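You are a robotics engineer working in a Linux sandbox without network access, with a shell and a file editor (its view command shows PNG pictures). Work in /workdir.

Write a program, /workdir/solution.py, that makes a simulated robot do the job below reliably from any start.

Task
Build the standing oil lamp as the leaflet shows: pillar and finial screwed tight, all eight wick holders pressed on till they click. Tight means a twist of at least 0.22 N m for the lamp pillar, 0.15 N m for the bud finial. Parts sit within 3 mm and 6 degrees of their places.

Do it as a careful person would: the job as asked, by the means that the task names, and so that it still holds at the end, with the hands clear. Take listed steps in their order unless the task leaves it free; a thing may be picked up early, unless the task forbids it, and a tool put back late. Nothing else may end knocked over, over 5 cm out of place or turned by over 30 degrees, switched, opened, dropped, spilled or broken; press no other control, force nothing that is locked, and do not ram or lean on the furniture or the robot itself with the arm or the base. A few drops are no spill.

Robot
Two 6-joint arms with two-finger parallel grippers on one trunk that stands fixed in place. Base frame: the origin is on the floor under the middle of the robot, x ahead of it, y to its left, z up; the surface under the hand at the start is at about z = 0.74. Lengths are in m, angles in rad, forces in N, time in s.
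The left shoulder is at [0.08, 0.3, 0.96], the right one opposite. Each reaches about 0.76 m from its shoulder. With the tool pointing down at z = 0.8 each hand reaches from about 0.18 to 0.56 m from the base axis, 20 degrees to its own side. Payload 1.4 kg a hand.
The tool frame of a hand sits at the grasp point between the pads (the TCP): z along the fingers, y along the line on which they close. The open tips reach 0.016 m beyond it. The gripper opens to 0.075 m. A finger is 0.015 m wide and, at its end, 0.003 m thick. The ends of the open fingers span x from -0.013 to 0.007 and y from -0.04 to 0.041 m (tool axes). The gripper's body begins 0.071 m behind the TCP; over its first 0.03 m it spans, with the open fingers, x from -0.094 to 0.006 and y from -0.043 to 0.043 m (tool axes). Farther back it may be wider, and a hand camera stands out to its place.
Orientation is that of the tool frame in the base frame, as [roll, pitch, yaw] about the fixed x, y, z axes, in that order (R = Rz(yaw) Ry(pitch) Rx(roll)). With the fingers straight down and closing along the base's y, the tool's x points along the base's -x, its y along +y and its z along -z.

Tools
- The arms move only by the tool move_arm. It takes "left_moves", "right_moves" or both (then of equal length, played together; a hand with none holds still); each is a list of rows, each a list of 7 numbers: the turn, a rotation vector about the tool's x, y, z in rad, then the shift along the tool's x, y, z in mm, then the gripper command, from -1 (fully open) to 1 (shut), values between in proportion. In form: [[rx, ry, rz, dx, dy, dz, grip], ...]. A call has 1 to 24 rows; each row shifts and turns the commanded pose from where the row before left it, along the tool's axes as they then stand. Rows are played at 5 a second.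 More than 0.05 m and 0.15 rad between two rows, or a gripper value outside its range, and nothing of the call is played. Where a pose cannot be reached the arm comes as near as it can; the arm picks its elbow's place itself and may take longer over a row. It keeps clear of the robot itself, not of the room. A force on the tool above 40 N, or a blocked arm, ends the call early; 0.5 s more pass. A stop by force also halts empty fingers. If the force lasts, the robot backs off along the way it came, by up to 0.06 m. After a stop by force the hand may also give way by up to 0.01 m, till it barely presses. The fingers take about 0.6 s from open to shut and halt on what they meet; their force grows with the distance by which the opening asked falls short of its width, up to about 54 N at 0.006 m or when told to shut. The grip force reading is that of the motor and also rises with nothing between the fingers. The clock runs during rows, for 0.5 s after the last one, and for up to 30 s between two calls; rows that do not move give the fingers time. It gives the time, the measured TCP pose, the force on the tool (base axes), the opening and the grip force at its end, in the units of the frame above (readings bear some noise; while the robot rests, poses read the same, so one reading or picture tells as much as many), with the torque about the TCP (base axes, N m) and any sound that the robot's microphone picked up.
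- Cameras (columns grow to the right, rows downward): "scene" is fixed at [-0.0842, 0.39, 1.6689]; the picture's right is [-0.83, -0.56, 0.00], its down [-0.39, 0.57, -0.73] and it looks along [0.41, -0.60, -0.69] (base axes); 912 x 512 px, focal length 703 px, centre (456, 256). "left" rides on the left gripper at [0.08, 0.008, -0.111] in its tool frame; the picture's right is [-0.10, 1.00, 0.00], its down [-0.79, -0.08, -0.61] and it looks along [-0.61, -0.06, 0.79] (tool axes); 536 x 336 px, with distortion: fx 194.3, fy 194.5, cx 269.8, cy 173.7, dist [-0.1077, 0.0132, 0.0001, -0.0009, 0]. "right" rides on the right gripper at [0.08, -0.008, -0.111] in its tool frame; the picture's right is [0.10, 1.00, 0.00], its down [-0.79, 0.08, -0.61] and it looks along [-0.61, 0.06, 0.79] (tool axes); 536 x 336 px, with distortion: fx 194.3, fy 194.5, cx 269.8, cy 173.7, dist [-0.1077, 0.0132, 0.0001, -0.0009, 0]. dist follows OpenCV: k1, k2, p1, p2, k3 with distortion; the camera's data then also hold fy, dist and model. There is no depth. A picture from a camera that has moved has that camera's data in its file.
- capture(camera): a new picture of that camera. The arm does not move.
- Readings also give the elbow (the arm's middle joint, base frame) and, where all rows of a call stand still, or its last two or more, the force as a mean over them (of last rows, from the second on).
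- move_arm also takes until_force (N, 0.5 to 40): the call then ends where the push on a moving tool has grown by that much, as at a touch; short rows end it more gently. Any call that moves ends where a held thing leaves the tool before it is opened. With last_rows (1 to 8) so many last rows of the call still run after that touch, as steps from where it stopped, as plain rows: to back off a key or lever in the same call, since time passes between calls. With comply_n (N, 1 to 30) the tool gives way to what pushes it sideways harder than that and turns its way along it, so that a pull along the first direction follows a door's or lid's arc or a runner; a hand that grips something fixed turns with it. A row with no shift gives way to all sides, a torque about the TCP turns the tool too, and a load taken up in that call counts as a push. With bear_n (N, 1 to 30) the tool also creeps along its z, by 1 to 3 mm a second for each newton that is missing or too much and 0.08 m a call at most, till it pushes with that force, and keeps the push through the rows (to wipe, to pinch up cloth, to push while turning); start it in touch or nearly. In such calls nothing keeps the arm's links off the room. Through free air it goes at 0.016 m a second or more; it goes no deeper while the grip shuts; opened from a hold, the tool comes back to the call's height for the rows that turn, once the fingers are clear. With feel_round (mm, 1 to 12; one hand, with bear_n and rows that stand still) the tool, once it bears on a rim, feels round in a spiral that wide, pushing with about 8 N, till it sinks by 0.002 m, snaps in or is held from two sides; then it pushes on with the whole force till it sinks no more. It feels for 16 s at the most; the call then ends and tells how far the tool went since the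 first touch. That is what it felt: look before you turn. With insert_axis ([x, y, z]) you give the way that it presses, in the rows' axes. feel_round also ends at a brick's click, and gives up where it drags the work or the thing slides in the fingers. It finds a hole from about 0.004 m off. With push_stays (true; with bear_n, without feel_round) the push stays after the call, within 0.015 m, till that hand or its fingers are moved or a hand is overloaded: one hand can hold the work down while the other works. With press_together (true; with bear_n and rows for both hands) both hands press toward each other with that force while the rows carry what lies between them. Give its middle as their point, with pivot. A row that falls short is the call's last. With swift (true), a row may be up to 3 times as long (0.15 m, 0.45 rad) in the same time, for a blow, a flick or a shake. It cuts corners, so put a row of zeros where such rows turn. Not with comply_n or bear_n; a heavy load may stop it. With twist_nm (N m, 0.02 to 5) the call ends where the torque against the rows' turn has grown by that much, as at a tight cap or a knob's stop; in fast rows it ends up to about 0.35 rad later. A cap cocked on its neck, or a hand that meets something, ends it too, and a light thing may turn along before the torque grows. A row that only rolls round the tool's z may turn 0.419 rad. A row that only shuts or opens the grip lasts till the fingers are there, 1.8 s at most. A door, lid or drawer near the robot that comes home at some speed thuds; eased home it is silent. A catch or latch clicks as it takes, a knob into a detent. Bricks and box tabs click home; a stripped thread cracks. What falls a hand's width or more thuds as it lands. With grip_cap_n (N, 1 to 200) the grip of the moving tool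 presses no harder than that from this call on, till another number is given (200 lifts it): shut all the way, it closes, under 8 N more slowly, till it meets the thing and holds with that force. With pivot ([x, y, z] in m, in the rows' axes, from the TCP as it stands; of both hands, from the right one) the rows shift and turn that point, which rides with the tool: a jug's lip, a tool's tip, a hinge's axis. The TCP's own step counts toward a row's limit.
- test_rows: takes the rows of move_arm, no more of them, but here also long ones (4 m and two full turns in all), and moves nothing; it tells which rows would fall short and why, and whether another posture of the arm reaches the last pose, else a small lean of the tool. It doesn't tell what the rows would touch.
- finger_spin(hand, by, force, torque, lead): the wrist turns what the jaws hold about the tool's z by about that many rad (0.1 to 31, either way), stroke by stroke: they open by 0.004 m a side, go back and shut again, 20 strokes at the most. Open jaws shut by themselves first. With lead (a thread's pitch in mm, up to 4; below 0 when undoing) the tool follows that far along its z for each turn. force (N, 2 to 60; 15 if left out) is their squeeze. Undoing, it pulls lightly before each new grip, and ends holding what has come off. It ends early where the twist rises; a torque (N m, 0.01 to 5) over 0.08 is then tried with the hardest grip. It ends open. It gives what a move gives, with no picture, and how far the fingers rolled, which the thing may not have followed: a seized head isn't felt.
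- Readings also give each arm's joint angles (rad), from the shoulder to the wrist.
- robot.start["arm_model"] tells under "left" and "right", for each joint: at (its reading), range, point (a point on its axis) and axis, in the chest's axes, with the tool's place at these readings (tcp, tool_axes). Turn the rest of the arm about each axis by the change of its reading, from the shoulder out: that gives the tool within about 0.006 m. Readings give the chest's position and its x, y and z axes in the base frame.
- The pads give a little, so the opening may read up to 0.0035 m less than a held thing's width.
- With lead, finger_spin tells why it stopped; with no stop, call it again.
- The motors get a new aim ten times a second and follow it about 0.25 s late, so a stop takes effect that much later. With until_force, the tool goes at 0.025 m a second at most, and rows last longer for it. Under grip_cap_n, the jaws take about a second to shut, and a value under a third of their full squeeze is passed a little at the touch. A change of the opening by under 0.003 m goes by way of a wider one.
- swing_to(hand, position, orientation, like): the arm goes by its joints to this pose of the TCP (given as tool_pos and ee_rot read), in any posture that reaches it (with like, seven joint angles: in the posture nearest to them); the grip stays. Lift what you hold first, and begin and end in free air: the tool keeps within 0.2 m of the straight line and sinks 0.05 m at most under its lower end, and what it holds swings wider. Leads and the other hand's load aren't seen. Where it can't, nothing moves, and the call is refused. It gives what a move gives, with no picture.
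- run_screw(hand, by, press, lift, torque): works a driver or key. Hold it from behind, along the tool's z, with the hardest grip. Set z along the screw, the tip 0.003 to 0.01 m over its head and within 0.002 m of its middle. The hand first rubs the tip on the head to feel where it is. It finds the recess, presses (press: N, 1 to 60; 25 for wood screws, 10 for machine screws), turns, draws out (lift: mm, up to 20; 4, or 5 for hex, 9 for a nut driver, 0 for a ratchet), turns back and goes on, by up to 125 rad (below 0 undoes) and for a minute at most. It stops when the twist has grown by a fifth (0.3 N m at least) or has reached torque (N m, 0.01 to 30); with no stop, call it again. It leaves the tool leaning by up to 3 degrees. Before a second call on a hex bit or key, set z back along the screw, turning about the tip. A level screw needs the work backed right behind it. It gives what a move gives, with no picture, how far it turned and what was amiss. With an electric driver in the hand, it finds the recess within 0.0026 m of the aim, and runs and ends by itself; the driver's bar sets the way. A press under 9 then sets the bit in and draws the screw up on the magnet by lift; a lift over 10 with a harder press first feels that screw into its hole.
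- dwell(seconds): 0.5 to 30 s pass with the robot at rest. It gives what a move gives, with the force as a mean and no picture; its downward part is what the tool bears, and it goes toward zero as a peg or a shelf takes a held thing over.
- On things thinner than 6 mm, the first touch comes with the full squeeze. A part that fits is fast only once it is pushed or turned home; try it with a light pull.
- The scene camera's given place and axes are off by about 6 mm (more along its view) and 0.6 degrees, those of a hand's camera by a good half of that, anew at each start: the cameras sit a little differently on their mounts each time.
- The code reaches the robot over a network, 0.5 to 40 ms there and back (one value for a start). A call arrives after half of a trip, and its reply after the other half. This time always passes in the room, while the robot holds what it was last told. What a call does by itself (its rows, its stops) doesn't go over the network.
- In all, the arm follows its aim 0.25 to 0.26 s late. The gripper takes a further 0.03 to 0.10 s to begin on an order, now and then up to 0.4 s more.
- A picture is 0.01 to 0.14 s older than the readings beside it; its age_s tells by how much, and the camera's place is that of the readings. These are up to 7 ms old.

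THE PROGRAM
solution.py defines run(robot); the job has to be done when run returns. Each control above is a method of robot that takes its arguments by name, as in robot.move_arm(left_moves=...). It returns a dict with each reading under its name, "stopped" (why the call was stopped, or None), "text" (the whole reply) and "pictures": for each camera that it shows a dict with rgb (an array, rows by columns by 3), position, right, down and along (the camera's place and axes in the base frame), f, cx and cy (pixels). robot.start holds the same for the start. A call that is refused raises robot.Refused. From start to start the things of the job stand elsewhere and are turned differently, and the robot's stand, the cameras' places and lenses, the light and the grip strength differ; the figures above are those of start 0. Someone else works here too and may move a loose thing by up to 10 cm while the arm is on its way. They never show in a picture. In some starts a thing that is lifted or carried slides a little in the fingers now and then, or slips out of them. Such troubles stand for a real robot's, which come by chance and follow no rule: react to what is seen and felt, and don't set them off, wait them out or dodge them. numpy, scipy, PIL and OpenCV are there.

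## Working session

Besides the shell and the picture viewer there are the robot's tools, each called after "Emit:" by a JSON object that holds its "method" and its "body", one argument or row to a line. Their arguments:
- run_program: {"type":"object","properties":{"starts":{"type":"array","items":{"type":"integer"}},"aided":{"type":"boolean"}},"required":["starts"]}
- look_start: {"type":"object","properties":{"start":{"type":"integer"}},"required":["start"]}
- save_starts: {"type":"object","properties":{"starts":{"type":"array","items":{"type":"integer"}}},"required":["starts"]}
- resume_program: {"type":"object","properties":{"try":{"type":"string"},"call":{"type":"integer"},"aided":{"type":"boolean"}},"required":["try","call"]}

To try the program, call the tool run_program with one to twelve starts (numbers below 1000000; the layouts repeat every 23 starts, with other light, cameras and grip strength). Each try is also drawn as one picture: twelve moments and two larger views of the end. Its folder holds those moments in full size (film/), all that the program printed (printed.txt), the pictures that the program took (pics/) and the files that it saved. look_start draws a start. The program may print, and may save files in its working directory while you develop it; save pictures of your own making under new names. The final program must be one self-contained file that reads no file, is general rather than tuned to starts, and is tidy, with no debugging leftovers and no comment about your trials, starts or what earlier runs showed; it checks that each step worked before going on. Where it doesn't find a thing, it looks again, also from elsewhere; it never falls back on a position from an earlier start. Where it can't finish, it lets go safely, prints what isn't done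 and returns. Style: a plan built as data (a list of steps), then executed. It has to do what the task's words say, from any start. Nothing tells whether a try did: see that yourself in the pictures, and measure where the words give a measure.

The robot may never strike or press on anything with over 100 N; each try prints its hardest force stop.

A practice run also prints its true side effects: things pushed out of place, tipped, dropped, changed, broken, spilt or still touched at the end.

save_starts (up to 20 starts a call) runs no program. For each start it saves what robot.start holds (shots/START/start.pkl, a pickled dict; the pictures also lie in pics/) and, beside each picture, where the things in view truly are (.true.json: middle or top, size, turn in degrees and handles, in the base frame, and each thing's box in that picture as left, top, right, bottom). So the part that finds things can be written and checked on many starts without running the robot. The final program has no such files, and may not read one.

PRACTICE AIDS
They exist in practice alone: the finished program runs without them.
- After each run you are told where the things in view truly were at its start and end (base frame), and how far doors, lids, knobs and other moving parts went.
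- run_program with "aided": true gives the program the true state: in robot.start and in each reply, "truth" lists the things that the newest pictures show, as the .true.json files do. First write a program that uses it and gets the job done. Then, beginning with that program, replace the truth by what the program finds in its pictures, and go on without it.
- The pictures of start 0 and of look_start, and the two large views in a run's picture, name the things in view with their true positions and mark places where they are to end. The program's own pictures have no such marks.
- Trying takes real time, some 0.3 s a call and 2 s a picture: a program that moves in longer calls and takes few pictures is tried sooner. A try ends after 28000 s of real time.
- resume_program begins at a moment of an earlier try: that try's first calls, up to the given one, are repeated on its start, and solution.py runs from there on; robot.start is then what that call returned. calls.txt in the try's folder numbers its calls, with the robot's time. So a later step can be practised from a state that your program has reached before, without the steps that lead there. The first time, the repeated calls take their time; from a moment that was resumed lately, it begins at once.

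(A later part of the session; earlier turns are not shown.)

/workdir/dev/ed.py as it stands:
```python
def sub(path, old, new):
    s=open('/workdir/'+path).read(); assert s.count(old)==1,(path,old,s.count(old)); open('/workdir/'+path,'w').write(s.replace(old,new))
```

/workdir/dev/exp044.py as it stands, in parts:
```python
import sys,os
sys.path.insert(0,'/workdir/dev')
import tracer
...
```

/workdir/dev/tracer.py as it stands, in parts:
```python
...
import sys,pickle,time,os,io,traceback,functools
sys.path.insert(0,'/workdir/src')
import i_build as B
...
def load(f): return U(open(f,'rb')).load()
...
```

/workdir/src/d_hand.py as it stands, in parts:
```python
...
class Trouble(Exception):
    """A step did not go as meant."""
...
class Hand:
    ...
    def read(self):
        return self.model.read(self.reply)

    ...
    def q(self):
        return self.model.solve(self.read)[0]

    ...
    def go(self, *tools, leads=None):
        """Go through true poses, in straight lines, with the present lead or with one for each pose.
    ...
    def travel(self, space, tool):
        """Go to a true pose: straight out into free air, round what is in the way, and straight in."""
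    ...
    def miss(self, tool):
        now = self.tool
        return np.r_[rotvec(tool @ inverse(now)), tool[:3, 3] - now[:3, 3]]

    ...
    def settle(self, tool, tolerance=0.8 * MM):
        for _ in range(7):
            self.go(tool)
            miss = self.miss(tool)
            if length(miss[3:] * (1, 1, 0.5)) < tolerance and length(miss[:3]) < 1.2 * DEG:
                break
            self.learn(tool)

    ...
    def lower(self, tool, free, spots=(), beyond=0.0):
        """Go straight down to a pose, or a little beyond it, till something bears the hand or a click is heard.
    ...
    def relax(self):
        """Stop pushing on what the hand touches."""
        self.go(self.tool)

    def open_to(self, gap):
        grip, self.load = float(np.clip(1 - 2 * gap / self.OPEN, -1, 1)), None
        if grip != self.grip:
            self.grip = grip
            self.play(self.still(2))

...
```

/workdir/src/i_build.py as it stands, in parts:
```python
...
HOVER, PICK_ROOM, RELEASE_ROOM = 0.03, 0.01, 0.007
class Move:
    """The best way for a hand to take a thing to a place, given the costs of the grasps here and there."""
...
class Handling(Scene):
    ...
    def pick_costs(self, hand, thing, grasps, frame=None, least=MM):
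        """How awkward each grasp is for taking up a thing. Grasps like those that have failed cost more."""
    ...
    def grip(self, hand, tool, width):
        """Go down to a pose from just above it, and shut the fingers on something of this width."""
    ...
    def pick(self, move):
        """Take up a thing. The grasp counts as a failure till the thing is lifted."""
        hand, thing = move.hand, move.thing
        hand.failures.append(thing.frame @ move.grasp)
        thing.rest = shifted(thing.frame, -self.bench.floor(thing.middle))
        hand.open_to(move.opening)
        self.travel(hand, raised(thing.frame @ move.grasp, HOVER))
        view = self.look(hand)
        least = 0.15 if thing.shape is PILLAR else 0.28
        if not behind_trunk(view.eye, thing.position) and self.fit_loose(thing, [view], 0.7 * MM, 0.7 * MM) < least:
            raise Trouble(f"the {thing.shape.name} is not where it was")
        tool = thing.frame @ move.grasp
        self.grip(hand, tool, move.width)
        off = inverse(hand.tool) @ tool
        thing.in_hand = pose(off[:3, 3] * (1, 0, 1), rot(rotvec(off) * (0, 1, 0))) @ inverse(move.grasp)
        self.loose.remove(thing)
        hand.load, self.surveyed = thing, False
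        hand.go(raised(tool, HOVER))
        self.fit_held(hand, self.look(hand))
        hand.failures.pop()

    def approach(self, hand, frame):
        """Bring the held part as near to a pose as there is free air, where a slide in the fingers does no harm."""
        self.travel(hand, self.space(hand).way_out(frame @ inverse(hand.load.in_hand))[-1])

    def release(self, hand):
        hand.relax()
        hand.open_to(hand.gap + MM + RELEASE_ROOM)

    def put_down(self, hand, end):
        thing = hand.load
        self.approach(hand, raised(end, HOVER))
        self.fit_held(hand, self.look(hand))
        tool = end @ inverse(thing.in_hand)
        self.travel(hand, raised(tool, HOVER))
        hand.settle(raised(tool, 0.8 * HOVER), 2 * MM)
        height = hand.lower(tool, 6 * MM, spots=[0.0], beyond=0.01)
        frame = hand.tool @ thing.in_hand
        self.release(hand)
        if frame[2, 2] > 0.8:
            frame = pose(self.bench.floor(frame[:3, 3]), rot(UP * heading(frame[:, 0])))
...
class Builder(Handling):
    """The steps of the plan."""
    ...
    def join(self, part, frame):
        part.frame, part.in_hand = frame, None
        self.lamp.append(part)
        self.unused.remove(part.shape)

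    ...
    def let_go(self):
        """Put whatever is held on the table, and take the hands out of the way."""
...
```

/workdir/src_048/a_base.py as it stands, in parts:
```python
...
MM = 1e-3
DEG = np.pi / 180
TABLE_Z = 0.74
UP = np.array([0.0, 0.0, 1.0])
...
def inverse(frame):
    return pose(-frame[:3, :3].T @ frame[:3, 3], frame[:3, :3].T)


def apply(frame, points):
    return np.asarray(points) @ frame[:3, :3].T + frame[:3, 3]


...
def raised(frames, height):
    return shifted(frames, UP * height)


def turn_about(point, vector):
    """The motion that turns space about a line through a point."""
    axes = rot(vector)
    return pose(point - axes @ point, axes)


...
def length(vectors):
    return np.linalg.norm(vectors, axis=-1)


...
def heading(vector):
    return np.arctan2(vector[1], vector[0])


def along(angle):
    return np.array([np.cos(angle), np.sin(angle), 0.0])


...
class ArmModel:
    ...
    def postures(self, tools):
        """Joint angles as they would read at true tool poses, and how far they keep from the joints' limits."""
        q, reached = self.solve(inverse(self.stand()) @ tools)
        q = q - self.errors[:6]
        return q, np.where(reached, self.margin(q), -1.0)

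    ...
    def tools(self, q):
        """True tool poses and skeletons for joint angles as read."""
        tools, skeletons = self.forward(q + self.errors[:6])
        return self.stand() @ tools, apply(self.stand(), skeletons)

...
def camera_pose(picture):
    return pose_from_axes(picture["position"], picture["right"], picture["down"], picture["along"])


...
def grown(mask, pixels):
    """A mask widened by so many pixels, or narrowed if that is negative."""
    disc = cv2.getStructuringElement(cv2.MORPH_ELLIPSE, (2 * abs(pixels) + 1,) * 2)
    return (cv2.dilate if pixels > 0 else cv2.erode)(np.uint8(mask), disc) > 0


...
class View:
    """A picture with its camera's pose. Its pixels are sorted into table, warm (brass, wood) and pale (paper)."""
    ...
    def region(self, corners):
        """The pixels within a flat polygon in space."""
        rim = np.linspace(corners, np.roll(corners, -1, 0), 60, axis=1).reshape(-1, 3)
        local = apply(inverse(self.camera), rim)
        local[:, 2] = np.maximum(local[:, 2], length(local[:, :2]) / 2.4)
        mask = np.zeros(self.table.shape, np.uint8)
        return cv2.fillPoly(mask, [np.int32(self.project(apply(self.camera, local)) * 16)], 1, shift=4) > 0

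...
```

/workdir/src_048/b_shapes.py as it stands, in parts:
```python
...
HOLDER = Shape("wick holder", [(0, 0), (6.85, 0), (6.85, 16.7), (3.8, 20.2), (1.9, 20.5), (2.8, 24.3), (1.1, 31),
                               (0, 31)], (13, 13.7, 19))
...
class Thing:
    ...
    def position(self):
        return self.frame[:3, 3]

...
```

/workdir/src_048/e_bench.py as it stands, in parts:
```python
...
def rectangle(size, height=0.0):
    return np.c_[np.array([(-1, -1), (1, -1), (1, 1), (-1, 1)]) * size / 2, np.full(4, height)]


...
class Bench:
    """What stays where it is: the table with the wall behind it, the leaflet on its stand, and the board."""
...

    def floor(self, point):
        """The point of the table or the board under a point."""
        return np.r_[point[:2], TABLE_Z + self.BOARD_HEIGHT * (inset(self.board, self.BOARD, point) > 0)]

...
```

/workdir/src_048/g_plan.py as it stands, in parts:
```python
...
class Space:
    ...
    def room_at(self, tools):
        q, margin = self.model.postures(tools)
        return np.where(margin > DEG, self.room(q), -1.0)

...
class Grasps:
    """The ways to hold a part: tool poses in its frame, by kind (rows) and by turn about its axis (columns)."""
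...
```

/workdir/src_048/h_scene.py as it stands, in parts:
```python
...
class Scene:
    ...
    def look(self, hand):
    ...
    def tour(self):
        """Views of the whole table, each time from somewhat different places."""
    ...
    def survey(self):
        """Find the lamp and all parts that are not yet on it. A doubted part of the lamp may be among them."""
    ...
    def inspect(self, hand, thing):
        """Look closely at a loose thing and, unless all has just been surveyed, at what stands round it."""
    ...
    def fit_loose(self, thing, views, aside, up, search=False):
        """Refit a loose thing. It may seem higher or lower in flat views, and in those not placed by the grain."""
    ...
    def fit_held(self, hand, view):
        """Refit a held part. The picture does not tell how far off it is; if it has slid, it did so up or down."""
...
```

View /workdir/view/f928.png

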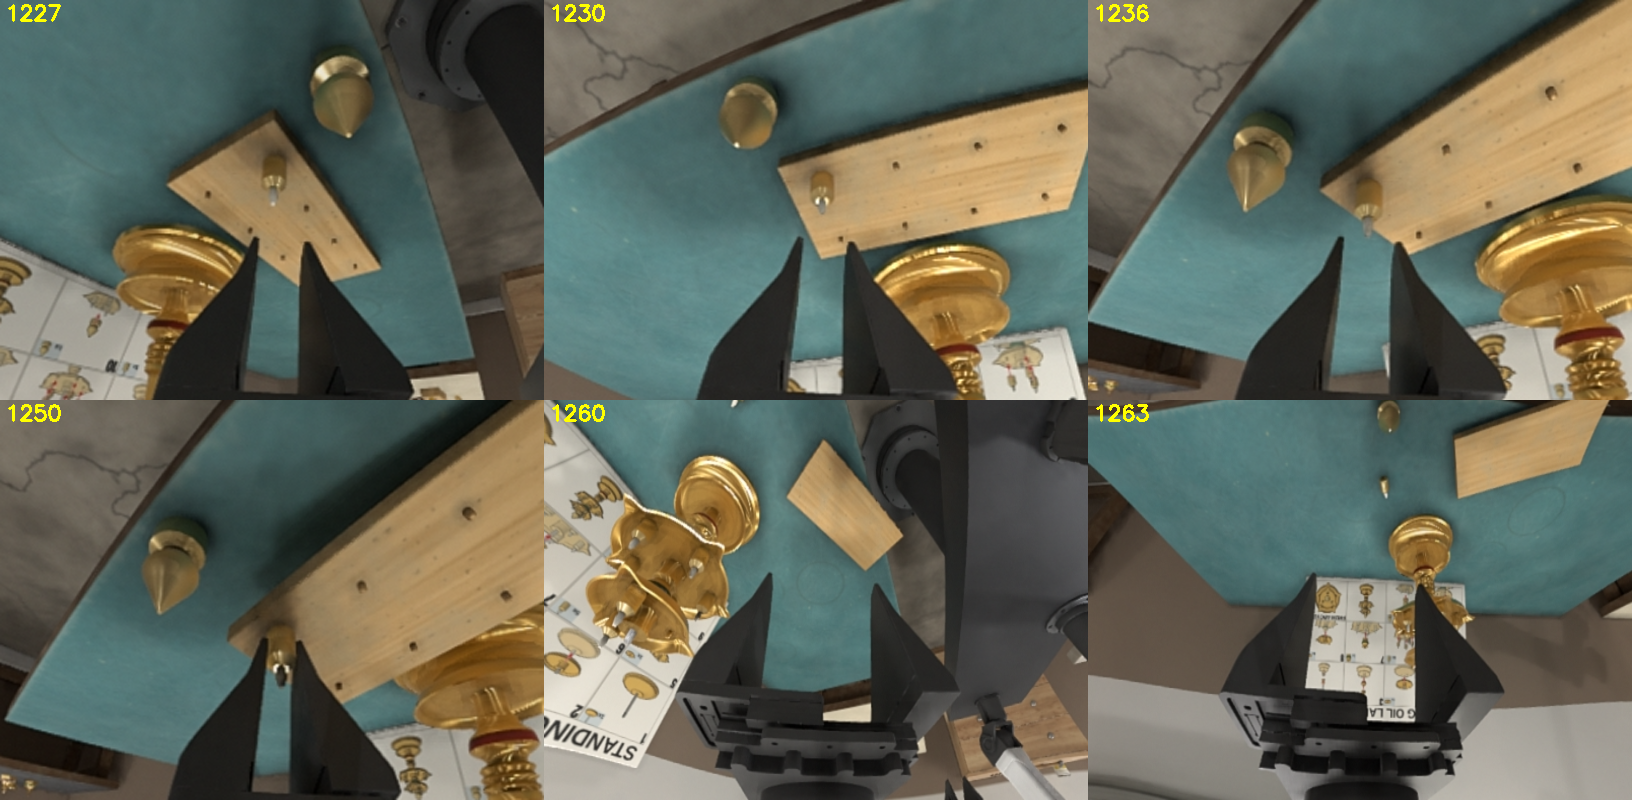

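```bash
cd /workdir && cat runs/041_start238/printed.txt | cut -c1-150; cat > solution.py <<'EOF'
import sys
sys.path.insert(0,'/workdir/src')
from i_build import *
np.set_printoptions(precision=1,suppress=True,linewidth=200)
def run(robot):
    b=Builder(robot); b.survey(); hand=b.hands[0]
    things=[t for t in b.loose if t.shape is HOLDER and t.position[2]>TABLE_Z+0.006]
    things.sort(key=lambda t:-length(t.position-b.bench.board[:3,3]))
    thing=things[0]; b.inspect(hand,thing); g=Grasps(HOLDER); tools=g.tools(thing.frame)
    cost=b.pick_costs(hand,thing,g); q=hand.model.postures(tools)[0]/DEG
    far=abs(q[...,4]-102)+abs(q[...,5]-25)+3*abs(g.tilts[:,None]/DEG-25)+1e3*(~g.firm[:,None])+np.minimum(cost,1e3)
    k=np.unravel_index(far.argmin(),far.shape); grasp=inverse(thing.frame)@tools[k]
    print(thing.position*1e3,'cost',cost[k],q[k])
    hand.open_to(g.width+PICK_ROOM); b.travel(hand,raised(thing.frame@grasp,HOVER))
    for style in ('plain','plain','slow','rock'):
        view=b.look(hand); b.fit_loose(thing,[view],0.7*MM,0.7*MM); tool=thing.frame@grasp
        b.grip(hand,tool,g.width); miss=hand.miss(tool)/np.repeat((DEG,MM),3); f=hand.reply['right_wrist_force']
        if style=='slow':
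            hand.relax(); now=hand.tool
            for z in (2,4,6,8): hand.go(raised(now,z*MM))
        if style=='rock':
            now=hand.tool
            hand.go(*[raised(turn_about(thing.position,2*DEG*along(z*np.pi/2))@now,z*MM) for z in np.arange(0.5,9,0.5)])
        hand.go(raised(tool,HOVER)); after=b.look(hand)
        print(style,thing.position*1e3,'miss',miss,f,'covered',np.sum(grown(view.table,-5)&after.warm),hand.reply.get('heard'),'t',hand.reply['time_s'])
        hand.settle(raised(tool,0.012)); print('  back',hand.lower(tool,6*MM,spots=[0.0])*1e3,hand.clicked); b.release(hand); hand.open_to(g.width+PICK_ROOM); hand.go(raised(tool,HOVER))
    b.look(hand)
EOF
cat > /tmp/pairs.py <<'EOF'
import json,glob,os,sys
sys.path.insert(0,'/workdir/src')
from a_base import *
for run in sorted(glob.glob('runs/048_*')):
    fs=sorted([f for f in glob.glob(run+'/pics/*t.json') if not os.path.basename(f).startswith('000')],key=lambda f:int(os.path.basename(f).split('_')[0]))
    J=[json.load(open(f)) for f in fs]; out=[]
    for f,g,a,c in zip(fs,fs[1:],J,J[1:]):
        A,C=camera_pose(a),camera_pose(c)
        if length(A[:3,3]-C[:3,3])<0.008 and A[2,3]<0.96:
            V=[View(dict(j,rgb=cv2.imread(x[:-4]+'png')[...,::-1])) for x,j in((f,a),(g,c))]
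            out.append('%s:%d'%(os.path.basename(g).split('_')[0],np.sum(grown(V[0].table,-5)&V[1].warm)))
    print(run[-3:],' '.join(out))
EOF
OMP_NUM_THREADS=1 timeout 100 python3 /tmp/pairs.py
```

```text
Trouble in the step 'slide the knop on': the knop slipped out of the fingers
Trouble in the step 'slide the knop on': the knop is not where it was
Trouble in the step 'slide the knop on': the knop is not where it was
Trouble in the step 'slide the knop on': the knop cannot be brought within reach
Trouble in the step 'slide the knop on': the knop is not where it was
Not done: slide the knop on; slide the ribbed ring on; screw the pillar tight; slide the five-beaked dish on; press holder 1 on the five-beaked dish; 
922 126:1632 206:762 284:772 352:339 435:0 450:0 465:0 481:0 495:0 508:0 522:0 537:0 549:0 594:2184 674:273 729:341 788:301 845:272 899:333 955:882 1028:2377 1094:1 1148:274 1203:15 1250:347 1310:0 1360:0 1406:658 1573:836 1624:241 1672:907
923 128:1862 253:1754 328:2264 339:446 375:0 407:480 491:0 504:0 516:0 529:0 541:0 552:0 564:0 577:0 589:0 604:0 620:0 667:2050 749:394 816:369 869:0 926:404 981:430 1036:1406 1115:3692 1213:413 1257:416 1403:0 1449:1200 1502:1231 1548:413 1685:847
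924 296:906 367:856 435:917 515:0 529:0 548:0 563:0 575:0 587:0 599:0 614:6 628:0 641:0 667:0 703:2667 787:270 842:541 945:244 1004:203 1078:225 1131:948 1298:279 1358:0 1454:0 1505:343 1602:780
925 201:834 392:1043 462:604 545:0 557:0 570:0 584:0 597:0 610:0 622:0 638:0 652:0 666:0 685:0 802:285 863:341 920:354 980:329 1039:282 1094:1292 1236:428 1297:149 1381:193 1477:68 1585:632 1633:197 1679:943
926 128:2117 215:1142 288:3607 300:257 319:32 476:0 489:0 502:0 515:0 527:0 540:0 553:0 566:0 584:0 597:0 608:0 623:0 752:103 817:12 898:171 959:0 1015:1026 1066:968 1225:59 1290:9 1393:1
927 136:1761 312:183 383:960 608:697 692:0 704:0 717:0 730:0 743:0 755:0 768:0 780:0 792:0 807:0 854:1419 938:228 1044:6 1125:301 1252:1628 1311:627 1368:508 1507:2115 1583:637 1781:2104 1859:270 1910:898 1983:4195
928 123:1707 202:552 276:878 344:181 426:0 442:0 455:0 471:0 486:0 499:0 513:0 526:0 541:0 587:1995 668:47 739:291 793:287 851:281 935:286 990:1108 1067:2116 1132:436 1190:230 1250:2056
929 220:1343 233:416 296:323 310:324 452:0 466:0 479:3 492:0 504:0 516:0 527:0 545:0 558:0 569:0 585:0 600:0 620:0 751:103 834:39 890:0 956:0 1032:29 1087:0 1219:1224 1297:440 1383:97 1569:27 1666:58
930 126:1416 219:96 364:1098 452:121 535:0 551:0 565:0 578:0 592:0 606:0 622:0 637:0 651:0 671:0 711:1924 796:403 856:398 915:304 971:315 1027:294 1086:1037 1231:53 1304:333 1362:0 1470:642
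931 122:1003 304:122 382:536 449:577 532:0 551:0 565:0 578:0 592:0 610:0 622:0 636:0 649:0 671:0 1067:3270 1149:1 1535:180 1600:116 1666:325 1729:367 1787:460 1838:1396 1919:2179 1987:0 2052:213 2112:0 2178:498
```

Emit:
{"method": "run_program", "body": {
  "starts": [928,951,925],
  "aided": true
}}

```text
start 928: the program crashed; ended at 202 s after 155 calls; force stops 0; side effects: none; picture: runs/049_start928/film.png
truly, at the start (base frame, m): oil lamp foot middle [0.469, -0.353, 0.797], turned -90.0 degrees; drip plate middle [0.494, -0.519, 0.752], turned 51.0 degrees; pot-shaped knop middle [0.367, -0.156, 0.755], turned -92.0 degrees; ribbed ring middle [0.343, -0.073, 0.749], turned -45.0 degrees; five-beaked oil dish middle [0.48, -0.186, 0.752], turned -85.0 degrees; lamp baluster middle [0.443, -0.009, 0.756], turned 128.0 degrees; three-beaked oil dish middle [0.448, -0.682, 0.751], turned 20.0 degrees; lamp pillar middle [0.291, -0.553, 0.804], turned -128.0 degrees; bud finial middle [0.267, -0.439, 0.764], turned -113.0 degrees; wick holder middle [0.298, -0.606, 0.755], turned -15.0 degrees; wick holder middle [0.266, -0.226, 0.755], turned -96.0 degrees; wick holder middle [0.318, -0.416, 0.768], turned -39.0 degrees; wick holder middle [0.324, -0.459, 0.755], turned -134.0 degrees; wick holder middle [0.292, -0.188, 0.755], turned 129.0 degrees; wick holder middle [0.269, -0.1, 0.755], turned -65.0 degrees; wick holder middle [0.277, -0.308, 0.755], turned 101.0 degrees
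truly, at the end (base frame, m): oil lamp foot middle [0.469, -0.353, 0.797], turned -90.0 degrees; drip plate middle [0.494, -0.519, 0.752], turned 51.0 degrees; pot-shaped knop middle [0.367, -0.156, 0.755], turned -92.0 degrees; ribbed ring middle [0.343, -0.073, 0.749], turned -45.0 degrees; five-beaked oil dish middle [0.48, -0.186, 0.752], turned -85.0 degrees; lamp baluster middle [0.443, -0.009, 0.756], turned 128.0 degrees; three-beaked oil dish middle [0.448, -0.682, 0.751], turned 20.0 degrees; lamp pillar middle [0.291, -0.553, 0.804], turned -128.0 degrees; bud finial middle [0.267, -0.439, 0.764], turned -113.0 degrees; wick holder middle [0.298, -0.606, 0.755], turned -15.0 degrees; wick holder middle [0.266, -0.226, 0.755], turned -96.0 degrees; wick holder middle [0.327, -0.43, 0.767], turned -60.0 degrees; wick holder middle [0.324, -0.459, 0.755], turned -134.0 degrees; wick holder middle [0.292, -0.188, 0.755], turned 129.0 degrees; wick holder middle [0.269, -0.1, 0.755], turned -65.0 degrees; wick holder middle [0.277, -0.308, 0.755], turned 101.0 degrees
[ 314.  -417.3  752. ] cost 2.355099716191566 [-21.2  12.5 146.6  -1.6 101.2  25.2]
plain [ 314.6 -417.2  752.3] miss [-0.2  0.7  0.4 -1.6 -1.   0.2] [-1.4, -0.4, 1.3] covered 1555 None t 150.8
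  back 0.1417109622953161 False
plain [ 314.4 -417.5  752.4] miss [-0.1  0.6 -0.3 -1.7  0.5  0.3] [-1.6, -0.3, 3.4] covered 3132 None t 176.0
  back 0.5315837073635032 False
Traceback (most recent call last):
  File "solution.py", line 17, in run
    b.grip(hand,tool,g.width); miss=hand.miss(tool)/np.repeat((DEG,MM),3); f=hand.reply['right_wrist_force']
    ~~~~~~^^^^^^^^^^^^^^^^^^^
  File "/workdir/src/i_build.py", line 96, in grip
    hand.shut(width)
    ~~~~~~~~~^^^^^^^
  File "/workdir/src/d_hand.py", line 219, in shut
    raise Trouble("the fingers did not close on the part")
d_hand.Trouble: the fingers did not close on the part

start 951: the program ran to its end; ended at 247 s after 201 calls; force stops 0; side effects: none; picture: runs/049_start951/film.png
truly, at the start (base frame, m): oil lamp foot middle [0.469, -0.353, 0.797], turned -90.0 degrees; drip plate middle [0.494, -0.519, 0.752], turned 51.0 degrees; pot-shaped knop middle [0.367, -0.156, 0.755], turned -92.0 degrees; ribbed ring middle [0.343, -0.073, 0.749], turned -45.0 degrees; five-beaked oil dish middle [0.48, -0.186, 0.752], turned -85.0 degrees; lamp baluster middle [0.443, -0.009, 0.756], turned 128.0 degrees; three-beaked oil dish middle [0.448, -0.682, 0.751], turned 20.0 degrees; lamp pillar middle [0.291, -0.553, 0.804], turned -128.0 degrees; bud finial middle [0.267, -0.439, 0.764], turned -113.0 degrees; wick holder middle [0.298, -0.606, 0.755], turned -15.0 degrees; wick holder middle [0.266, -0.226, 0.755], turned -96.0 degrees; wick holder middle [0.318, -0.416, 0.768], turned -39.0 degrees; wick holder middle [0.324, -0.459, 0.755], turned -134.0 degrees; wick holder middle [0.292, -0.188, 0.755], turned 129.0 degrees; wick holder middle [0.269, -0.1, 0.755], turned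 -65.0 degrees; wick holder middle [0.277, -0.308, 0.755], turned 101.0 degrees
truly, at the end (base frame, m): oil lamp foot middle [0.469, -0.353, 0.797], turned -90.0 degrees; drip plate middle [0.494, -0.519, 0.752], turned 51.0 degrees; pot-shaped knop middle [0.367, -0.156, 0.755], turned -92.0 degrees; five-beaked oil dish middle [0.48, -0.186, 0.752], turned -85.0 degrees; three-beaked oil dish middle [0.448, -0.682, 0.751], turned 20.0 degrees; lamp pillar middle [0.291, -0.553, 0.804], turned -128.0 degrees; bud finial middle [0.267, -0.439, 0.764], turned -113.0 degrees; wick holder middle [0.298, -0.606, 0.755], turned -15.0 degrees; wick holder middle [0.266, -0.226, 0.755], turned -96.0 degrees; wick holder middle [0.319, -0.416, 0.759], turned 46.0 degrees; wick holder middle [0.324, -0.459, 0.755], turned -134.0 degrees; wick holder middle [0.292, -0.188, 0.755], turned 129.0 degrees; wick holder middle [0.277, -0.308, 0.755], turned 101.0 degrees; wick holder middle [0.335, -0.601, 0.755], turned -99.0 degrees; wick holder board middle [0.357, -0.352, 0.748], turned -88.0 degrees; leaflet middle [0.661, -0.413, 0.883], turned -91.0 degrees
[ 313.5 -415.7  752. ] cost 2.359855148964497 [-21.1  12.5 146.7  -1.5 101.1  25.2]
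plain [ 313.8 -416.2  752.6] miss [ 0.   0.2  0.6 -0.9  0.6 -0.4] [-0.2, 0.2, -0.7] covered 1710 None t 150.3
  back 1.204614879278143 False
plain [ 313.7 -416.9  753.1] miss [ 0.3  0.4 -0.1 -0.8 -0.7 -0. ] [-0.8, 0.1, 5.7] covered 313 None t 177.6
  back 0.18855126912653564 False
slow [ 313.5 -417.5  753.4] miss [ 0.1  0.1 -0.1 -0.5 -0.6  0. ] [-0.8, 0.1, 2.3] covered 290 None t 206.2
  back 0.004939760408717575 False
rock [ 313.6 -417.2  753.3] miss [ 0.3  0.4 -0.1 -0.4  0.2  0.7] [-0.8, -0.4, 1.5] covered 321 None t 233.9
  back -0.48230979457430934 False

start 925: the program ran to its end; ended at 247 s after 198 calls; force stops 0; side effects: none; picture: runs/049_start925/film.png
truly, at the start (base frame, m): oil lamp foot middle [0.56, -0.289, 0.797], turned -95.0 degrees; drip plate middle [0.57, -0.473, 0.752], turned -85.0 degrees; pot-shaped knop middle [0.347, -0.122, 0.755], turned -31.0 degrees; ribbed ring middle [0.402, -0.009, 0.749], turned -84.0 degrees; five-beaked oil dish middle [0.557, -0.118, 0.752], turned -90.0 degrees; lamp baluster middle [0.518, 0.04, 0.756], turned 25.0 degrees; three-beaked oil dish middle [0.496, -0.678, 0.751], turned 116.0 degrees; lamp pillar middle [0.424, -0.514, 0.804], turned -11.0 degrees; bud finial middle [0.312, -0.225, 0.764], turned -141.0 degrees; wick holder middle [0.334, -0.516, 0.755], turned 146.0 degrees; wick holder middle [0.418, -0.149, 0.755], turned 90.0 degrees; wick holder middle [0.368, -0.392, 0.767], turned 16.0 degrees; wick holder middle [0.429, -0.094, 0.755], turned -43.0 degrees; wick holder middle [0.472, -0.392, 0.755], turned -146.0 degrees; wick holder middle [0.446, 0.039, 0.755], turned 167.0 degrees; wick holder middle [0.43, -0.229, 0.767], turned 45.0 degrees
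truly, at the end (base frame, m): oil lamp foot middle [0.56, -0.289, 0.797], turned -95.0 degrees; drip plate middle [0.57, -0.473, 0.752], turned -85.0 degrees; pot-shaped knop middle [0.347, -0.122, 0.755], turned -31.0 degrees; ribbed ring middle [0.402, -0.009, 0.749], turned -84.0 degrees; five-beaked oil dish middle [0.557, -0.118, 0.752], turned -90.0 degrees; lamp baluster middle [0.518, 0.04, 0.756], turned 25.0 degrees; three-beaked oil dish middle [0.496, -0.678, 0.751], turned 116.0 degrees; lamp pillar middle [0.424, -0.514, 0.804], turned -11.0 degrees; bud finial middle [0.312, -0.225, 0.764], turned -141.0 degrees; wick holder middle [0.334, -0.516, 0.755], turned 146.0 degrees; wick holder middle [0.418, -0.149, 0.755], turned 90.0 degrees; wick holder middle [0.368, -0.389, 0.767], turned 17.0 degrees; wick holder middle [0.429, -0.094, 0.755], turned -43.0 degrees; wick holder middle [0.472, -0.392, 0.755], turned -146.0 degrees; wick holder middle [0.446, 0.039, 0.755], turned 167.0 degrees; wick holder middle [0.43, -0.229, 0.767], turned 45.0 degrees
[ 363.5 -388.5  752. ] cost 2.3290123761718724 [-15.3  18.6 137.4   0.6  98.4  24. ]
plain [ 363.6 -389.2  752.4] miss [ 0.  -0.1  0.1 -0.6  1.1  0.3] [-1.6, 0.2, 0.5] covered 357 None t 151.3
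  back 1.0166841475051092 False
plain [ 364.1 -389.   752.7] miss [ 0.1  0.1  0.2 -0.6 -0.9 -0.1] [-1.6, -0.4, 0.6] covered 318 None t 179.3
  back 0.023187376695155137 False
slow [ 364.2 -388.7  752.5] miss [ 0.2  0.2  0.2 -1.2  0.3 -0.4] [-1.6, 0.4, 0.4] covered 321 None t 206.9
  back -0.4007439998541251 False
rock [ 363.6 -388.6  751.8] miss [ 0.1 -0.   0.  -1.4  0.4  0.2] [-0.8, -0.4, 1.7] covered 359 None t 234.2
  back -0.3757094113173709 False
```

```bash
cd /workdir && python3 - <<'EOF'
import cv2,numpy as np,glob,os
rows=[]
for run,k in(('049_start928',5),('049_start951',9),('049_start925',9)):
    fs=sorted([f for f in glob.glob('runs/%s/pics/*_right.png'%run)],key=lambda f:int(os.path.basename(f).split('_')[0]))[-k:][:5]
    rows.append(fs)
fs=sorted([f for f in glob.glob('runs/048_start923/pics/*t.png')],key=lambda f:int(os.path.basename(f).split('_')[0]))
i=[k for k,f in enumerate(fs) if '/1449_' in f][0]; j=[k for k,f in enumerate(fs) if '/1502_' in f][0]
rows.append([fs[i-1],fs[i],fs[j-1],fs[j],fs[j+1]])
def crop(f):
    im=cv2.resize(cv2.imread(f)[40:220,180:400],None,fx=1.7,fy=1.7,interpolation=cv2.INTER_CUBIC); cv2.putText(im,f.split('start')[1].replace('/pics/',' ')[:-4],(5,20),0,.6,(0,255,255),2); return im
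cv2.imwrite('view/f928.png',np.vstack([np.hstack([crop(f) for f in r]) for r in rows]))
EOF
```

```text
(no output)
```

View /workdir/view/f928.png

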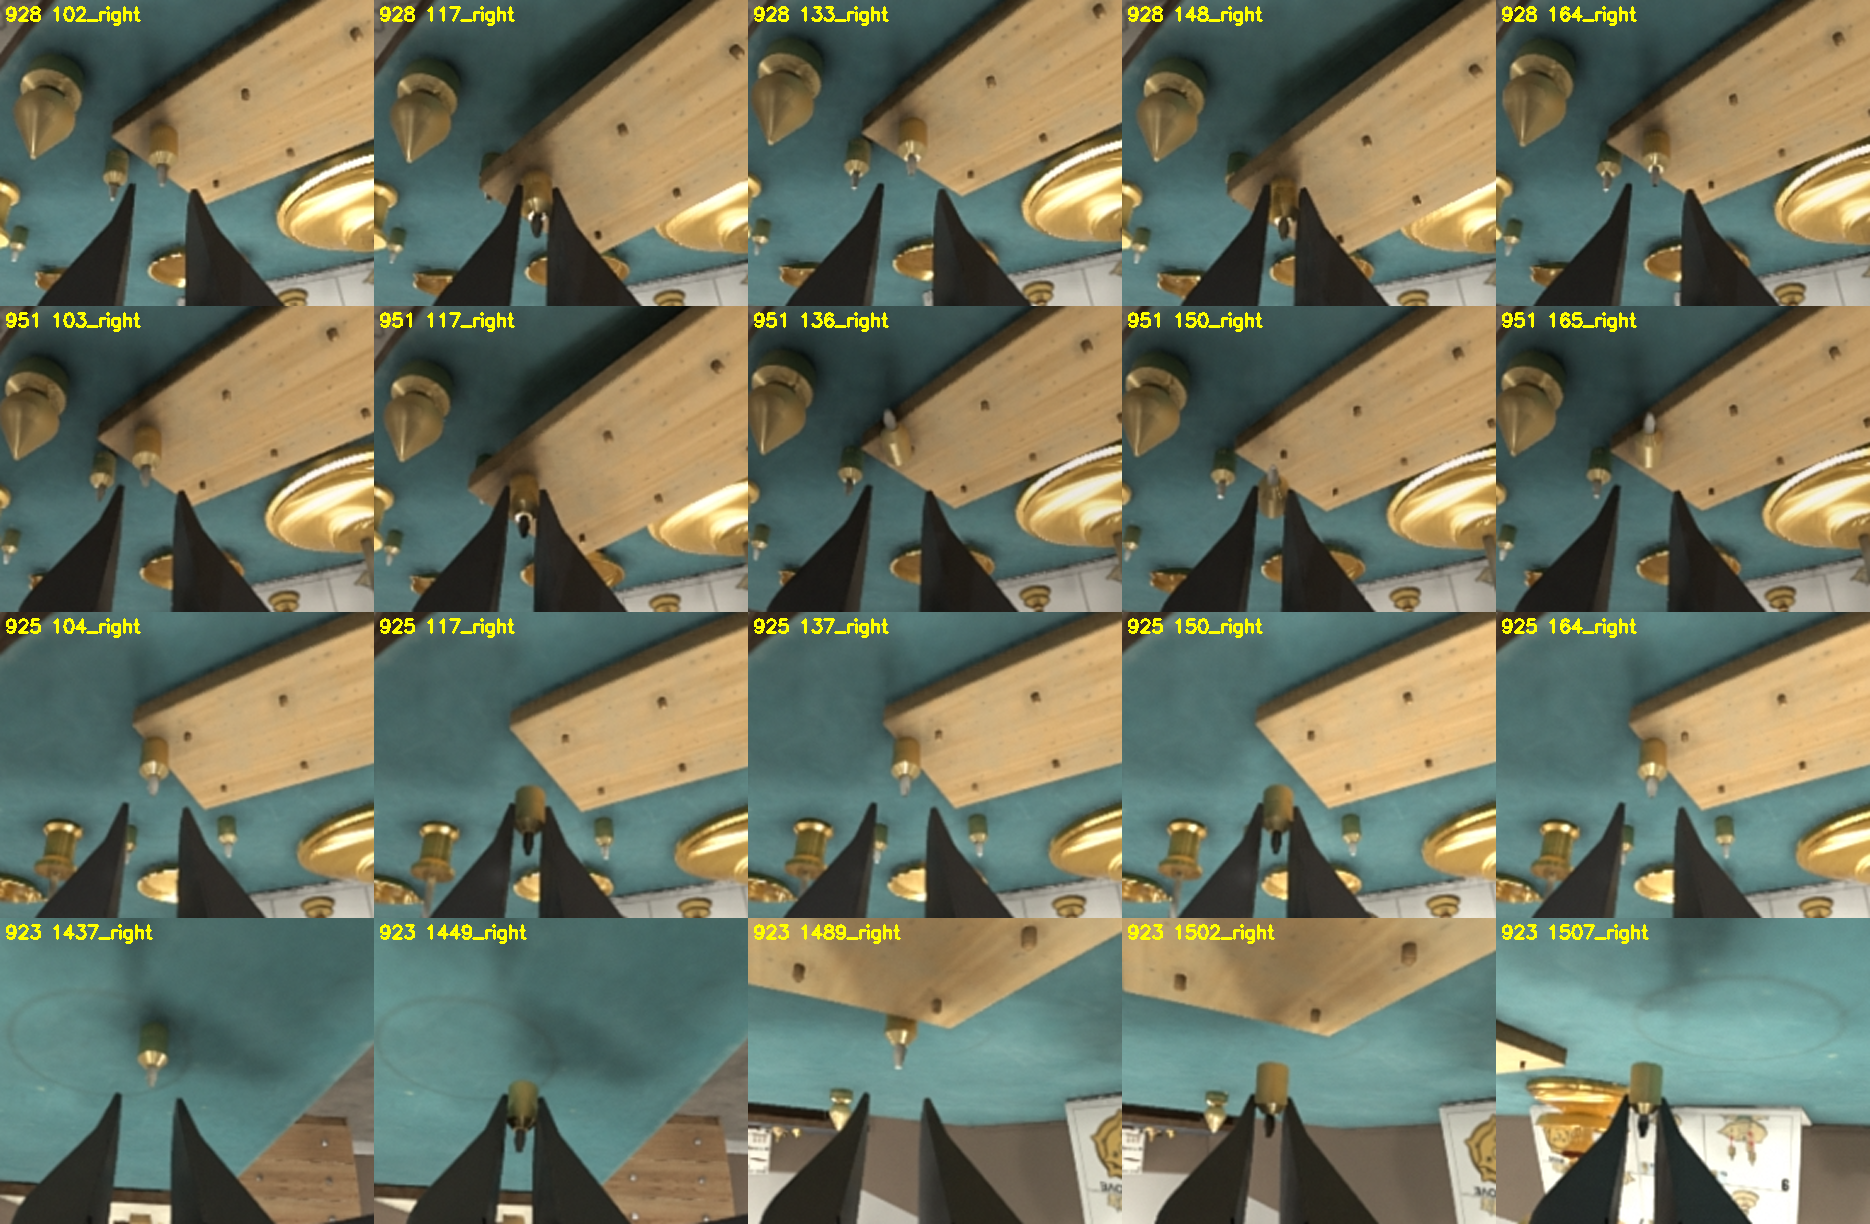

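```bash
cd /workdir && cat > /tmp/e4.py <<'EOF'
import sys
sys.path.insert(0,'/workdir/dev')
from ed import sub
sub('src/i_build.py','''        hand.go(raised(tool, HOVER))
        self.fit_held(hand, self.look(hand))
        hand.failures.pop()
''','''        hand.go(raised(tool, HOVER))
        lifted = self.look(hand)
        if thing.shape is HOLDER and on_board and self.bench.follows(view, lifted, HOVER):
            self.pry_off(hand, tool, view)
            raise Trouble("the holder was wedged on a peg of the board")
        self.fit_held(hand, lifted)
        hand.failures.pop()

    def pry_off(self, hand, tool, view):
        """Lever the held holder off its peg, leaning it so that the table backs the board. Let go if it stays on."""
        space, start = self.space(hand, hand.gap), raised(tool, 3 * MM)
        base = (start @ hand.load.in_hand)[:3, 3]
        ways = heading(self.bench.board[:3, 3] - base) + np.array([0, 30, -30, 60, -60, 90, -90]) * DEG
        for lean in np.array([15, 25, 35]) * DEG:
            arcs = ([turn_about(base + HOLDER.radius * way, np.cross(UP, way) * angle) @ start
                     for angle in np.linspace(0, lean, 8)] for way in map(along, ways))
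            arc = next((arc for arc in arcs if space.room_at(np.array(arc)).min() > MM), [start])
            hand.go(*arc, raised(arc[-1], 0.01), raised(tool, HOVER))
            if not self.bench.follows(view, self.look(hand), HOVER):
                return
        hand.go(tool)
        self.release(hand)
''')
sub('src/i_build.py','''        tool = thing.frame @ move.grasp
        self.grip(hand, tool, move.width)
''','''        tool, on_board = thing.frame @ move.grasp, self.bench.floor(thing.position)[2] > TABLE_Z
        self.grip(hand, tool, move.width)
''')
s=open('src/e_bench.py').read()
s=s.replace('''    def floor(self, point):''','''    def follows(self, before, after, lift):
        """Whether the board has been lifted between two views from one place: it then hides more of the table."""
        zone = after.region(apply(self.board, rectangle(self.BOARD, lift))) & grown(before.table, -5)
        return np.sum(zone & after.warm) > 500 + 0.25 * zone.sum()

    def floor(self, point):''')
open('src/e_bench.py','w').write(s)
EOF
python3 /tmp/e4.py && grep -n "def follows" src/e_bench.py && cat > solution.py <<'EOF'
import sys,os
sys.path.insert(0,'/workdir/src')
from i_build import *
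np.set_printoptions(precision=1,suppress=True,linewidth=200)
F=Bench.follows
def follows(self,before,after,lift):
    zone=after.region(apply(self.board,rectangle(self.BOARD,lift)))&grown(before.table,-5); r=F(self,before,after,lift)
    print('follows',r,np.sum(zone&after.warm),zone.sum()); return r
Bench.follows=follows
def run(robot):
    b=Builder(robot); b.survey(); hand=b.hands[0]; print('board',b.bench.board[:3,3]*1e3)
    thing=max([t for t in b.loose if t.shape is HOLDER and t.position[2]>TABLE_Z+0.006],key=lambda t:length(t.position-b.bench.board[:3,3]))
    b.inspect(hand,thing); g=Grasps(HOLDER); here=b.pick_costs(hand,thing,g)+1e3*~g.firm[:,None]
    here+=2*np.random.default_rng().random(here.shape[1])
    move=Move(hand,thing,g,here,np.zeros(here.shape),None); print('q',hand.model.postures(thing.frame@move.grasp)[0]/DEG)
    try: b.pick(move); print('picked')
    except Trouble as e: print(e,'held',bool(hand.load),hand.gap)
    try: b.let_go()
    except Trouble as e: print(e)
    b.survey(); print(len(b.loose),len(b.strays),[(t.position*1e3,t.upright) for t in b.loose if t.shape is HOLDER][:8],'board now',Bench(b.tour()).board[:3,3]*1e3 if 0 else '')
EOF
```

```text
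94:    def follows(self, before, after, lift):
```

Emit:
{"method": "run_program", "body": {
  "starts": [928,951,974,925],
  "aided": true
}}

```text
start 928: the program ran to its end; ended at 277 s after 194 calls; force stops 0; side effects: none; picture: runs/050_start928/film.png
truly, at the start (base frame, m): oil lamp foot middle [0.469, -0.353, 0.797], turned -90.0 degrees; drip plate middle [0.494, -0.519, 0.752], turned 51.0 degrees; pot-shaped knop middle [0.367, -0.156, 0.755], turned -92.0 degrees; ribbed ring middle [0.343, -0.073, 0.749], turned -45.0 degrees; five-beaked oil dish middle [0.48, -0.186, 0.752], turned -85.0 degrees; lamp baluster middle [0.443, -0.009, 0.756], turned 128.0 degrees; three-beaked oil dish middle [0.448, -0.682, 0.751], turned 20.0 degrees; lamp pillar middle [0.291, -0.553, 0.804], turned -128.0 degrees; bud finial middle [0.267, -0.439, 0.764], turned -113.0 degrees; wick holder middle [0.298, -0.606, 0.755], turned -15.0 degrees; wick holder middle [0.266, -0.226, 0.755], turned -96.0 degrees; wick holder middle [0.318, -0.416, 0.768], turned -39.0 degrees; wick holder middle [0.324, -0.459, 0.755], turned -134.0 degrees; wick holder middle [0.292, -0.188, 0.755], turned 129.0 degrees; wick holder middle [0.269, -0.1, 0.755], turned -65.0 degrees; wick holder middle [0.277, -0.308, 0.755], turned 101.0 degrees
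truly, at the end (base frame, m): oil lamp foot middle [0.469, -0.353, 0.797], turned -90.0 degrees; drip plate middle [0.494, -0.519, 0.752], turned 51.0 degrees; pot-shaped knop middle [0.372, -0.138, 0.755], turned -121.0 degrees; ribbed ring middle [0.343, -0.073, 0.749], turned -45.0 degrees; five-beaked oil dish middle [0.48, -0.186, 0.752], turned -85.0 degrees; lamp baluster middle [0.443, -0.009, 0.756], turned 128.0 degrees; three-beaked oil dish middle [0.448, -0.682, 0.751], turned 20.0 degrees; lamp pillar middle [0.291, -0.553, 0.804], turned -128.0 degrees; bud finial middle [0.267, -0.439, 0.764], turned -113.0 degrees; wick holder middle [0.298, -0.606, 0.755], turned -15.0 degrees; wick holder middle [0.266, -0.226, 0.755], turned -96.0 degrees; wick holder middle [0.308, -0.016, 0.767], turned 33.0 degrees; wick holder middle [0.324, -0.459, 0.755], turned -134.0 degrees; wick holder middle [0.281, -0.168, 0.747], turned -153.0 degrees; wick holder middle [0.277, -0.308, 0.755], turned 101.0 degrees; wick holder middle [0.335, -0.601, 0.755], turned -99.0 degrees
board [ 342. -352.  740.]
q [-17.1  25.6 125.4  29.2  90.3 -52.5]
follows False 125 408
picked
the wick holder came down on something
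17 1 [(array([ 285.2, -182.2,  746.9]), np.False_), (array([ 293.2, -607.3,  740. ]), np.True_), (array([ 274. , -309.3,  740. ]), np.True_), (array([ 320. , -460.5,  740. ]), np.True_), (array([ 330. , -602.8,  740. ]), np.True_), (array([ 263.5, -226.5,  740. ]), np.True_), (array([323.1,  42.5, 746.9]), np.False_), (array([242.9, -35.3, 746.9]), np.False_)] board now

start 951: the program ran to its end; ended at 264 s after 182 calls; force stops 0; side effects: none; picture: runs/050_start951/film.png
truly, at the start (base frame, m): oil lamp foot middle [0.469, -0.353, 0.797], turned -90.0 degrees; drip plate middle [0.494, -0.519, 0.752], turned 51.0 degrees; pot-shaped knop middle [0.367, -0.156, 0.755], turned -92.0 degrees; ribbed ring middle [0.343, -0.073, 0.749], turned -45.0 degrees; five-beaked oil dish middle [0.48, -0.186, 0.752], turned -85.0 degrees; lamp baluster middle [0.443, -0.009, 0.756], turned 128.0 degrees; three-beaked oil dish middle [0.448, -0.682, 0.751], turned 20.0 degrees; lamp pillar middle [0.291, -0.553, 0.804], turned -128.0 degrees; bud finial middle [0.267, -0.439, 0.764], turned -113.0 degrees; wick holder middle [0.298, -0.606, 0.755], turned -15.0 degrees; wick holder middle [0.266, -0.226, 0.755], turned -96.0 degrees; wick holder middle [0.318, -0.416, 0.768], turned -39.0 degrees; wick holder middle [0.324, -0.459, 0.755], turned -134.0 degrees; wick holder middle [0.292, -0.188, 0.755], turned 129.0 degrees; wick holder middle [0.269, -0.1, 0.755], turned -65.0 degrees; wick holder middle [0.277, -0.308, 0.755], turned 101.0 degrees
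truly, at the end (base frame, m): oil lamp foot middle [0.469, -0.353, 0.797], turned -90.0 degrees; drip plate middle [0.494, -0.519, 0.752], turned 51.0 degrees; pot-shaped knop middle [0.387, -0.091, 0.755], turned -143.0 degrees; five-beaked oil dish middle [0.48, -0.186, 0.752], turned -85.0 degrees; three-beaked oil dish middle [0.448, -0.682, 0.751], turned 20.0 degrees; lamp pillar middle [0.291, -0.553, 0.804], turned -128.0 degrees; bud finial middle [0.267, -0.439, 0.764], turned -113.0 degrees; wick holder middle [0.298, -0.606, 0.755], turned -15.0 degrees; wick holder middle [0.266, -0.226, 0.755], turned -96.0 degrees; wick holder middle [0.304, -0.016, 0.768], turned -21.0 degrees; wick holder middle [0.324, -0.459, 0.755], turned -134.0 degrees; wick holder middle [0.269, -0.1, 0.755], turned -65.0 degrees; wick holder middle [0.277, -0.308, 0.755], turned 101.0 degrees; wick holder middle [0.335, -0.601, 0.755], turned -99.0 degrees
board [ 342. -350.  740.]
q [-20.3  23.7 127.8  25.3  86.7 -43.6]
follows False 45 412
picked
the wick holder came down on something
17 3 [(array([ 286.5, -181. ,  746.9]), np.False_), (array([ 293.2, -605.8,  740. ]), np.True_), (array([ 329.5, -601.5,  740. ]), np.True_), (array([ 266., -100.,  740.]), np.True_), (array([ 273.3, -308. ,  740. ]), np.True_), (array([ 320. , -459.3,  740. ]), np.True_), (array([ 262.8, -226. ,  740. ]), np.True_), (array([290.1, -36.5, 746.9]), np.False_)] board now

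start 974: the program ran to its end; ended at 498 s after 360 calls; force stops 0; side effects: ol wick2 on the floor; picture: runs/050_start974/film.png
truly, at the start (base frame, m): oil lamp foot middle [0.469, -0.353, 0.797], turned -90.0 degrees; drip plate middle [0.494, -0.519, 0.752], turned 51.0 degrees; pot-shaped knop middle [0.367, -0.156, 0.755], turned -92.0 degrees; ribbed ring middle [0.343, -0.073, 0.749], turned -45.0 degrees; five-beaked oil dish middle [0.48, -0.186, 0.752], turned -85.0 degrees; lamp baluster middle [0.443, -0.009, 0.756], turned 128.0 degrees; three-beaked oil dish middle [0.448, -0.682, 0.751], turned 20.0 degrees; lamp pillar middle [0.291, -0.553, 0.804], turned -128.0 degrees; bud finial middle [0.267, -0.439, 0.764], turned -113.0 degrees; wick holder middle [0.298, -0.606, 0.755], turned -15.0 degrees; wick holder middle [0.266, -0.226, 0.755], turned -96.0 degrees; wick holder middle [0.318, -0.416, 0.768], turned -39.0 degrees; wick holder middle [0.324, -0.459, 0.755], turned -134.0 degrees; wick holder middle [0.292, -0.188, 0.755], turned 129.0 degrees; wick holder middle [0.269, -0.1, 0.755], turned -65.0 degrees; wick holder middle [0.277, -0.308, 0.755], turned 101.0 degrees
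truly, at the end (base frame, m): oil lamp foot middle [0.469, -0.353, 0.797], turned -90.0 degrees; drip plate middle [0.494, -0.519, 0.752], turned 51.0 degrees; pot-shaped knop middle [0.367, -0.147, 0.755], turned -103.0 degrees; ribbed ring middle [0.343, -0.073, 0.749], turned -45.0 degrees; five-beaked oil dish middle [0.48, -0.186, 0.752], turned -85.0 degrees; lamp baluster middle [0.443, -0.009, 0.756], turned 128.0 degrees; three-beaked oil dish middle [0.448, -0.682, 0.751], turned 20.0 degrees; lamp pillar middle [0.291, -0.553, 0.804], turned -128.0 degrees; bud finial middle [0.267, -0.439, 0.764], turned -113.0 degrees; wick holder middle [0.298, -0.606, 0.755], turned -15.0 degrees; wick holder middle [0.266, -0.226, 0.755], turned -96.0 degrees; wick holder middle [0.324, -0.459, 0.755], turned -134.0 degrees; wick holder middle [0.281, -0.055, 0.747], turned -159.0 degrees; wick holder middle [0.277, -0.308, 0.755], turned 101.0 degrees; wick holder middle [0.335, -0.601, 0.755], turned -99.0 degrees; leaflet middle [0.661, -0.413, 0.883], turned -91.0 degrees
board [ 340. -350.  740.]
q [-29.2  27.4 122.4  30.4  90.4  30.8]
follows True 1013 2016
follows False 1044 2194
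the holder was wedged on a peg of the board held True 0.0129
the wick holder came down on something
15 0 [(array([ 292.5, -605. ,  740. ]), np.True_), (array([284.4, -70. , 746.9]), np.False_), (array([ 272.8, -308.5,  740. ]), np.True_), (array([ 329.3, -601.8,  740. ]), np.True_), (array([ 262., -226.,  740.]), np.True_), (array([ 319.5, -459.3,  740. ]), np.True_)] board now

start 925: the program ran to its end; ended at 275 s after 190 calls; force stops 0; side effects: none; picture: runs/050_start925/film.png
truly, at the start (base frame, m): oil lamp foot middle [0.56, -0.289, 0.797], turned -95.0 degrees; drip plate middle [0.57, -0.473, 0.752], turned -85.0 degrees; pot-shaped knop middle [0.347, -0.122, 0.755], turned -31.0 degrees; ribbed ring middle [0.402, -0.009, 0.749], turned -84.0 degrees; five-beaked oil dish middle [0.557, -0.118, 0.752], turned -90.0 degrees; lamp baluster middle [0.518, 0.04, 0.756], turned 25.0 degrees; three-beaked oil dish middle [0.496, -0.678, 0.751], turned 116.0 degrees; lamp pillar middle [0.424, -0.514, 0.804], turned -11.0 degrees; bud finial middle [0.312, -0.225, 0.764], turned -141.0 degrees; wick holder middle [0.334, -0.516, 0.755], turned 146.0 degrees; wick holder middle [0.418, -0.149, 0.755], turned 90.0 degrees; wick holder middle [0.368, -0.392, 0.767], turned 16.0 degrees; wick holder middle [0.429, -0.094, 0.755], turned -43.0 degrees; wick holder middle [0.472, -0.392, 0.755], turned -146.0 degrees; wick holder middle [0.446, 0.039, 0.755], turned 167.0 degrees; wick holder middle [0.43, -0.229, 0.767], turned 45.0 degrees
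truly, at the end (base frame, m): oil lamp foot middle [0.56, -0.289, 0.797], turned -95.0 degrees; drip plate middle [0.57, -0.473, 0.752], turned -85.0 degrees; pot-shaped knop middle [0.347, -0.122, 0.755], turned -31.0 degrees; ribbed ring middle [0.402, -0.009, 0.749], turned -84.0 degrees; five-beaked oil dish middle [0.557, -0.118, 0.752], turned -90.0 degrees; lamp baluster middle [0.518, 0.04, 0.756], turned 25.0 degrees; three-beaked oil dish middle [0.496, -0.678, 0.751], turned 116.0 degrees; lamp pillar middle [0.424, -0.514, 0.804], turned -11.0 degrees; bud finial middle [0.312, -0.225, 0.764], turned -141.0 degrees; wick holder middle [0.334, -0.516, 0.755], turned 146.0 degrees; wick holder middle [0.418, -0.149, 0.755], turned 90.0 degrees; wick holder middle [0.331, -0.003, 0.755], turned 148.0 degrees; wick holder middle [0.429, -0.094, 0.755], turned -43.0 degrees; wick holder middle [0.472, -0.392, 0.755], turned -146.0 degrees; wick holder middle [0.446, 0.039, 0.755], turned 167.0 degrees; wick holder middle [0.43, -0.229, 0.767], turned 45.0 degrees
board [ 386. -302.  740.]
q [-17.3  27.1 121.1  22.   88.8  -0.1]
follows False 0 1874
picked
17 0 [(array([ 421.5, -226. ,  752. ]), np.True_), (array([ 466.8, -387.3,  740. ]), np.True_), (array([ 410. , -146.8,  740. ]), np.True_), (array([323.5,  -1.3, 740. ]), np.True_), (array([420.7, -92. , 740. ]), np.True_), (array([436.8,  40.8, 740. ]), np.True_), (array([ 444.8, -461.3,  740. ]), np.True_), (array([ 330.8, -511.2,  740. ]), np.True_)] board now
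```

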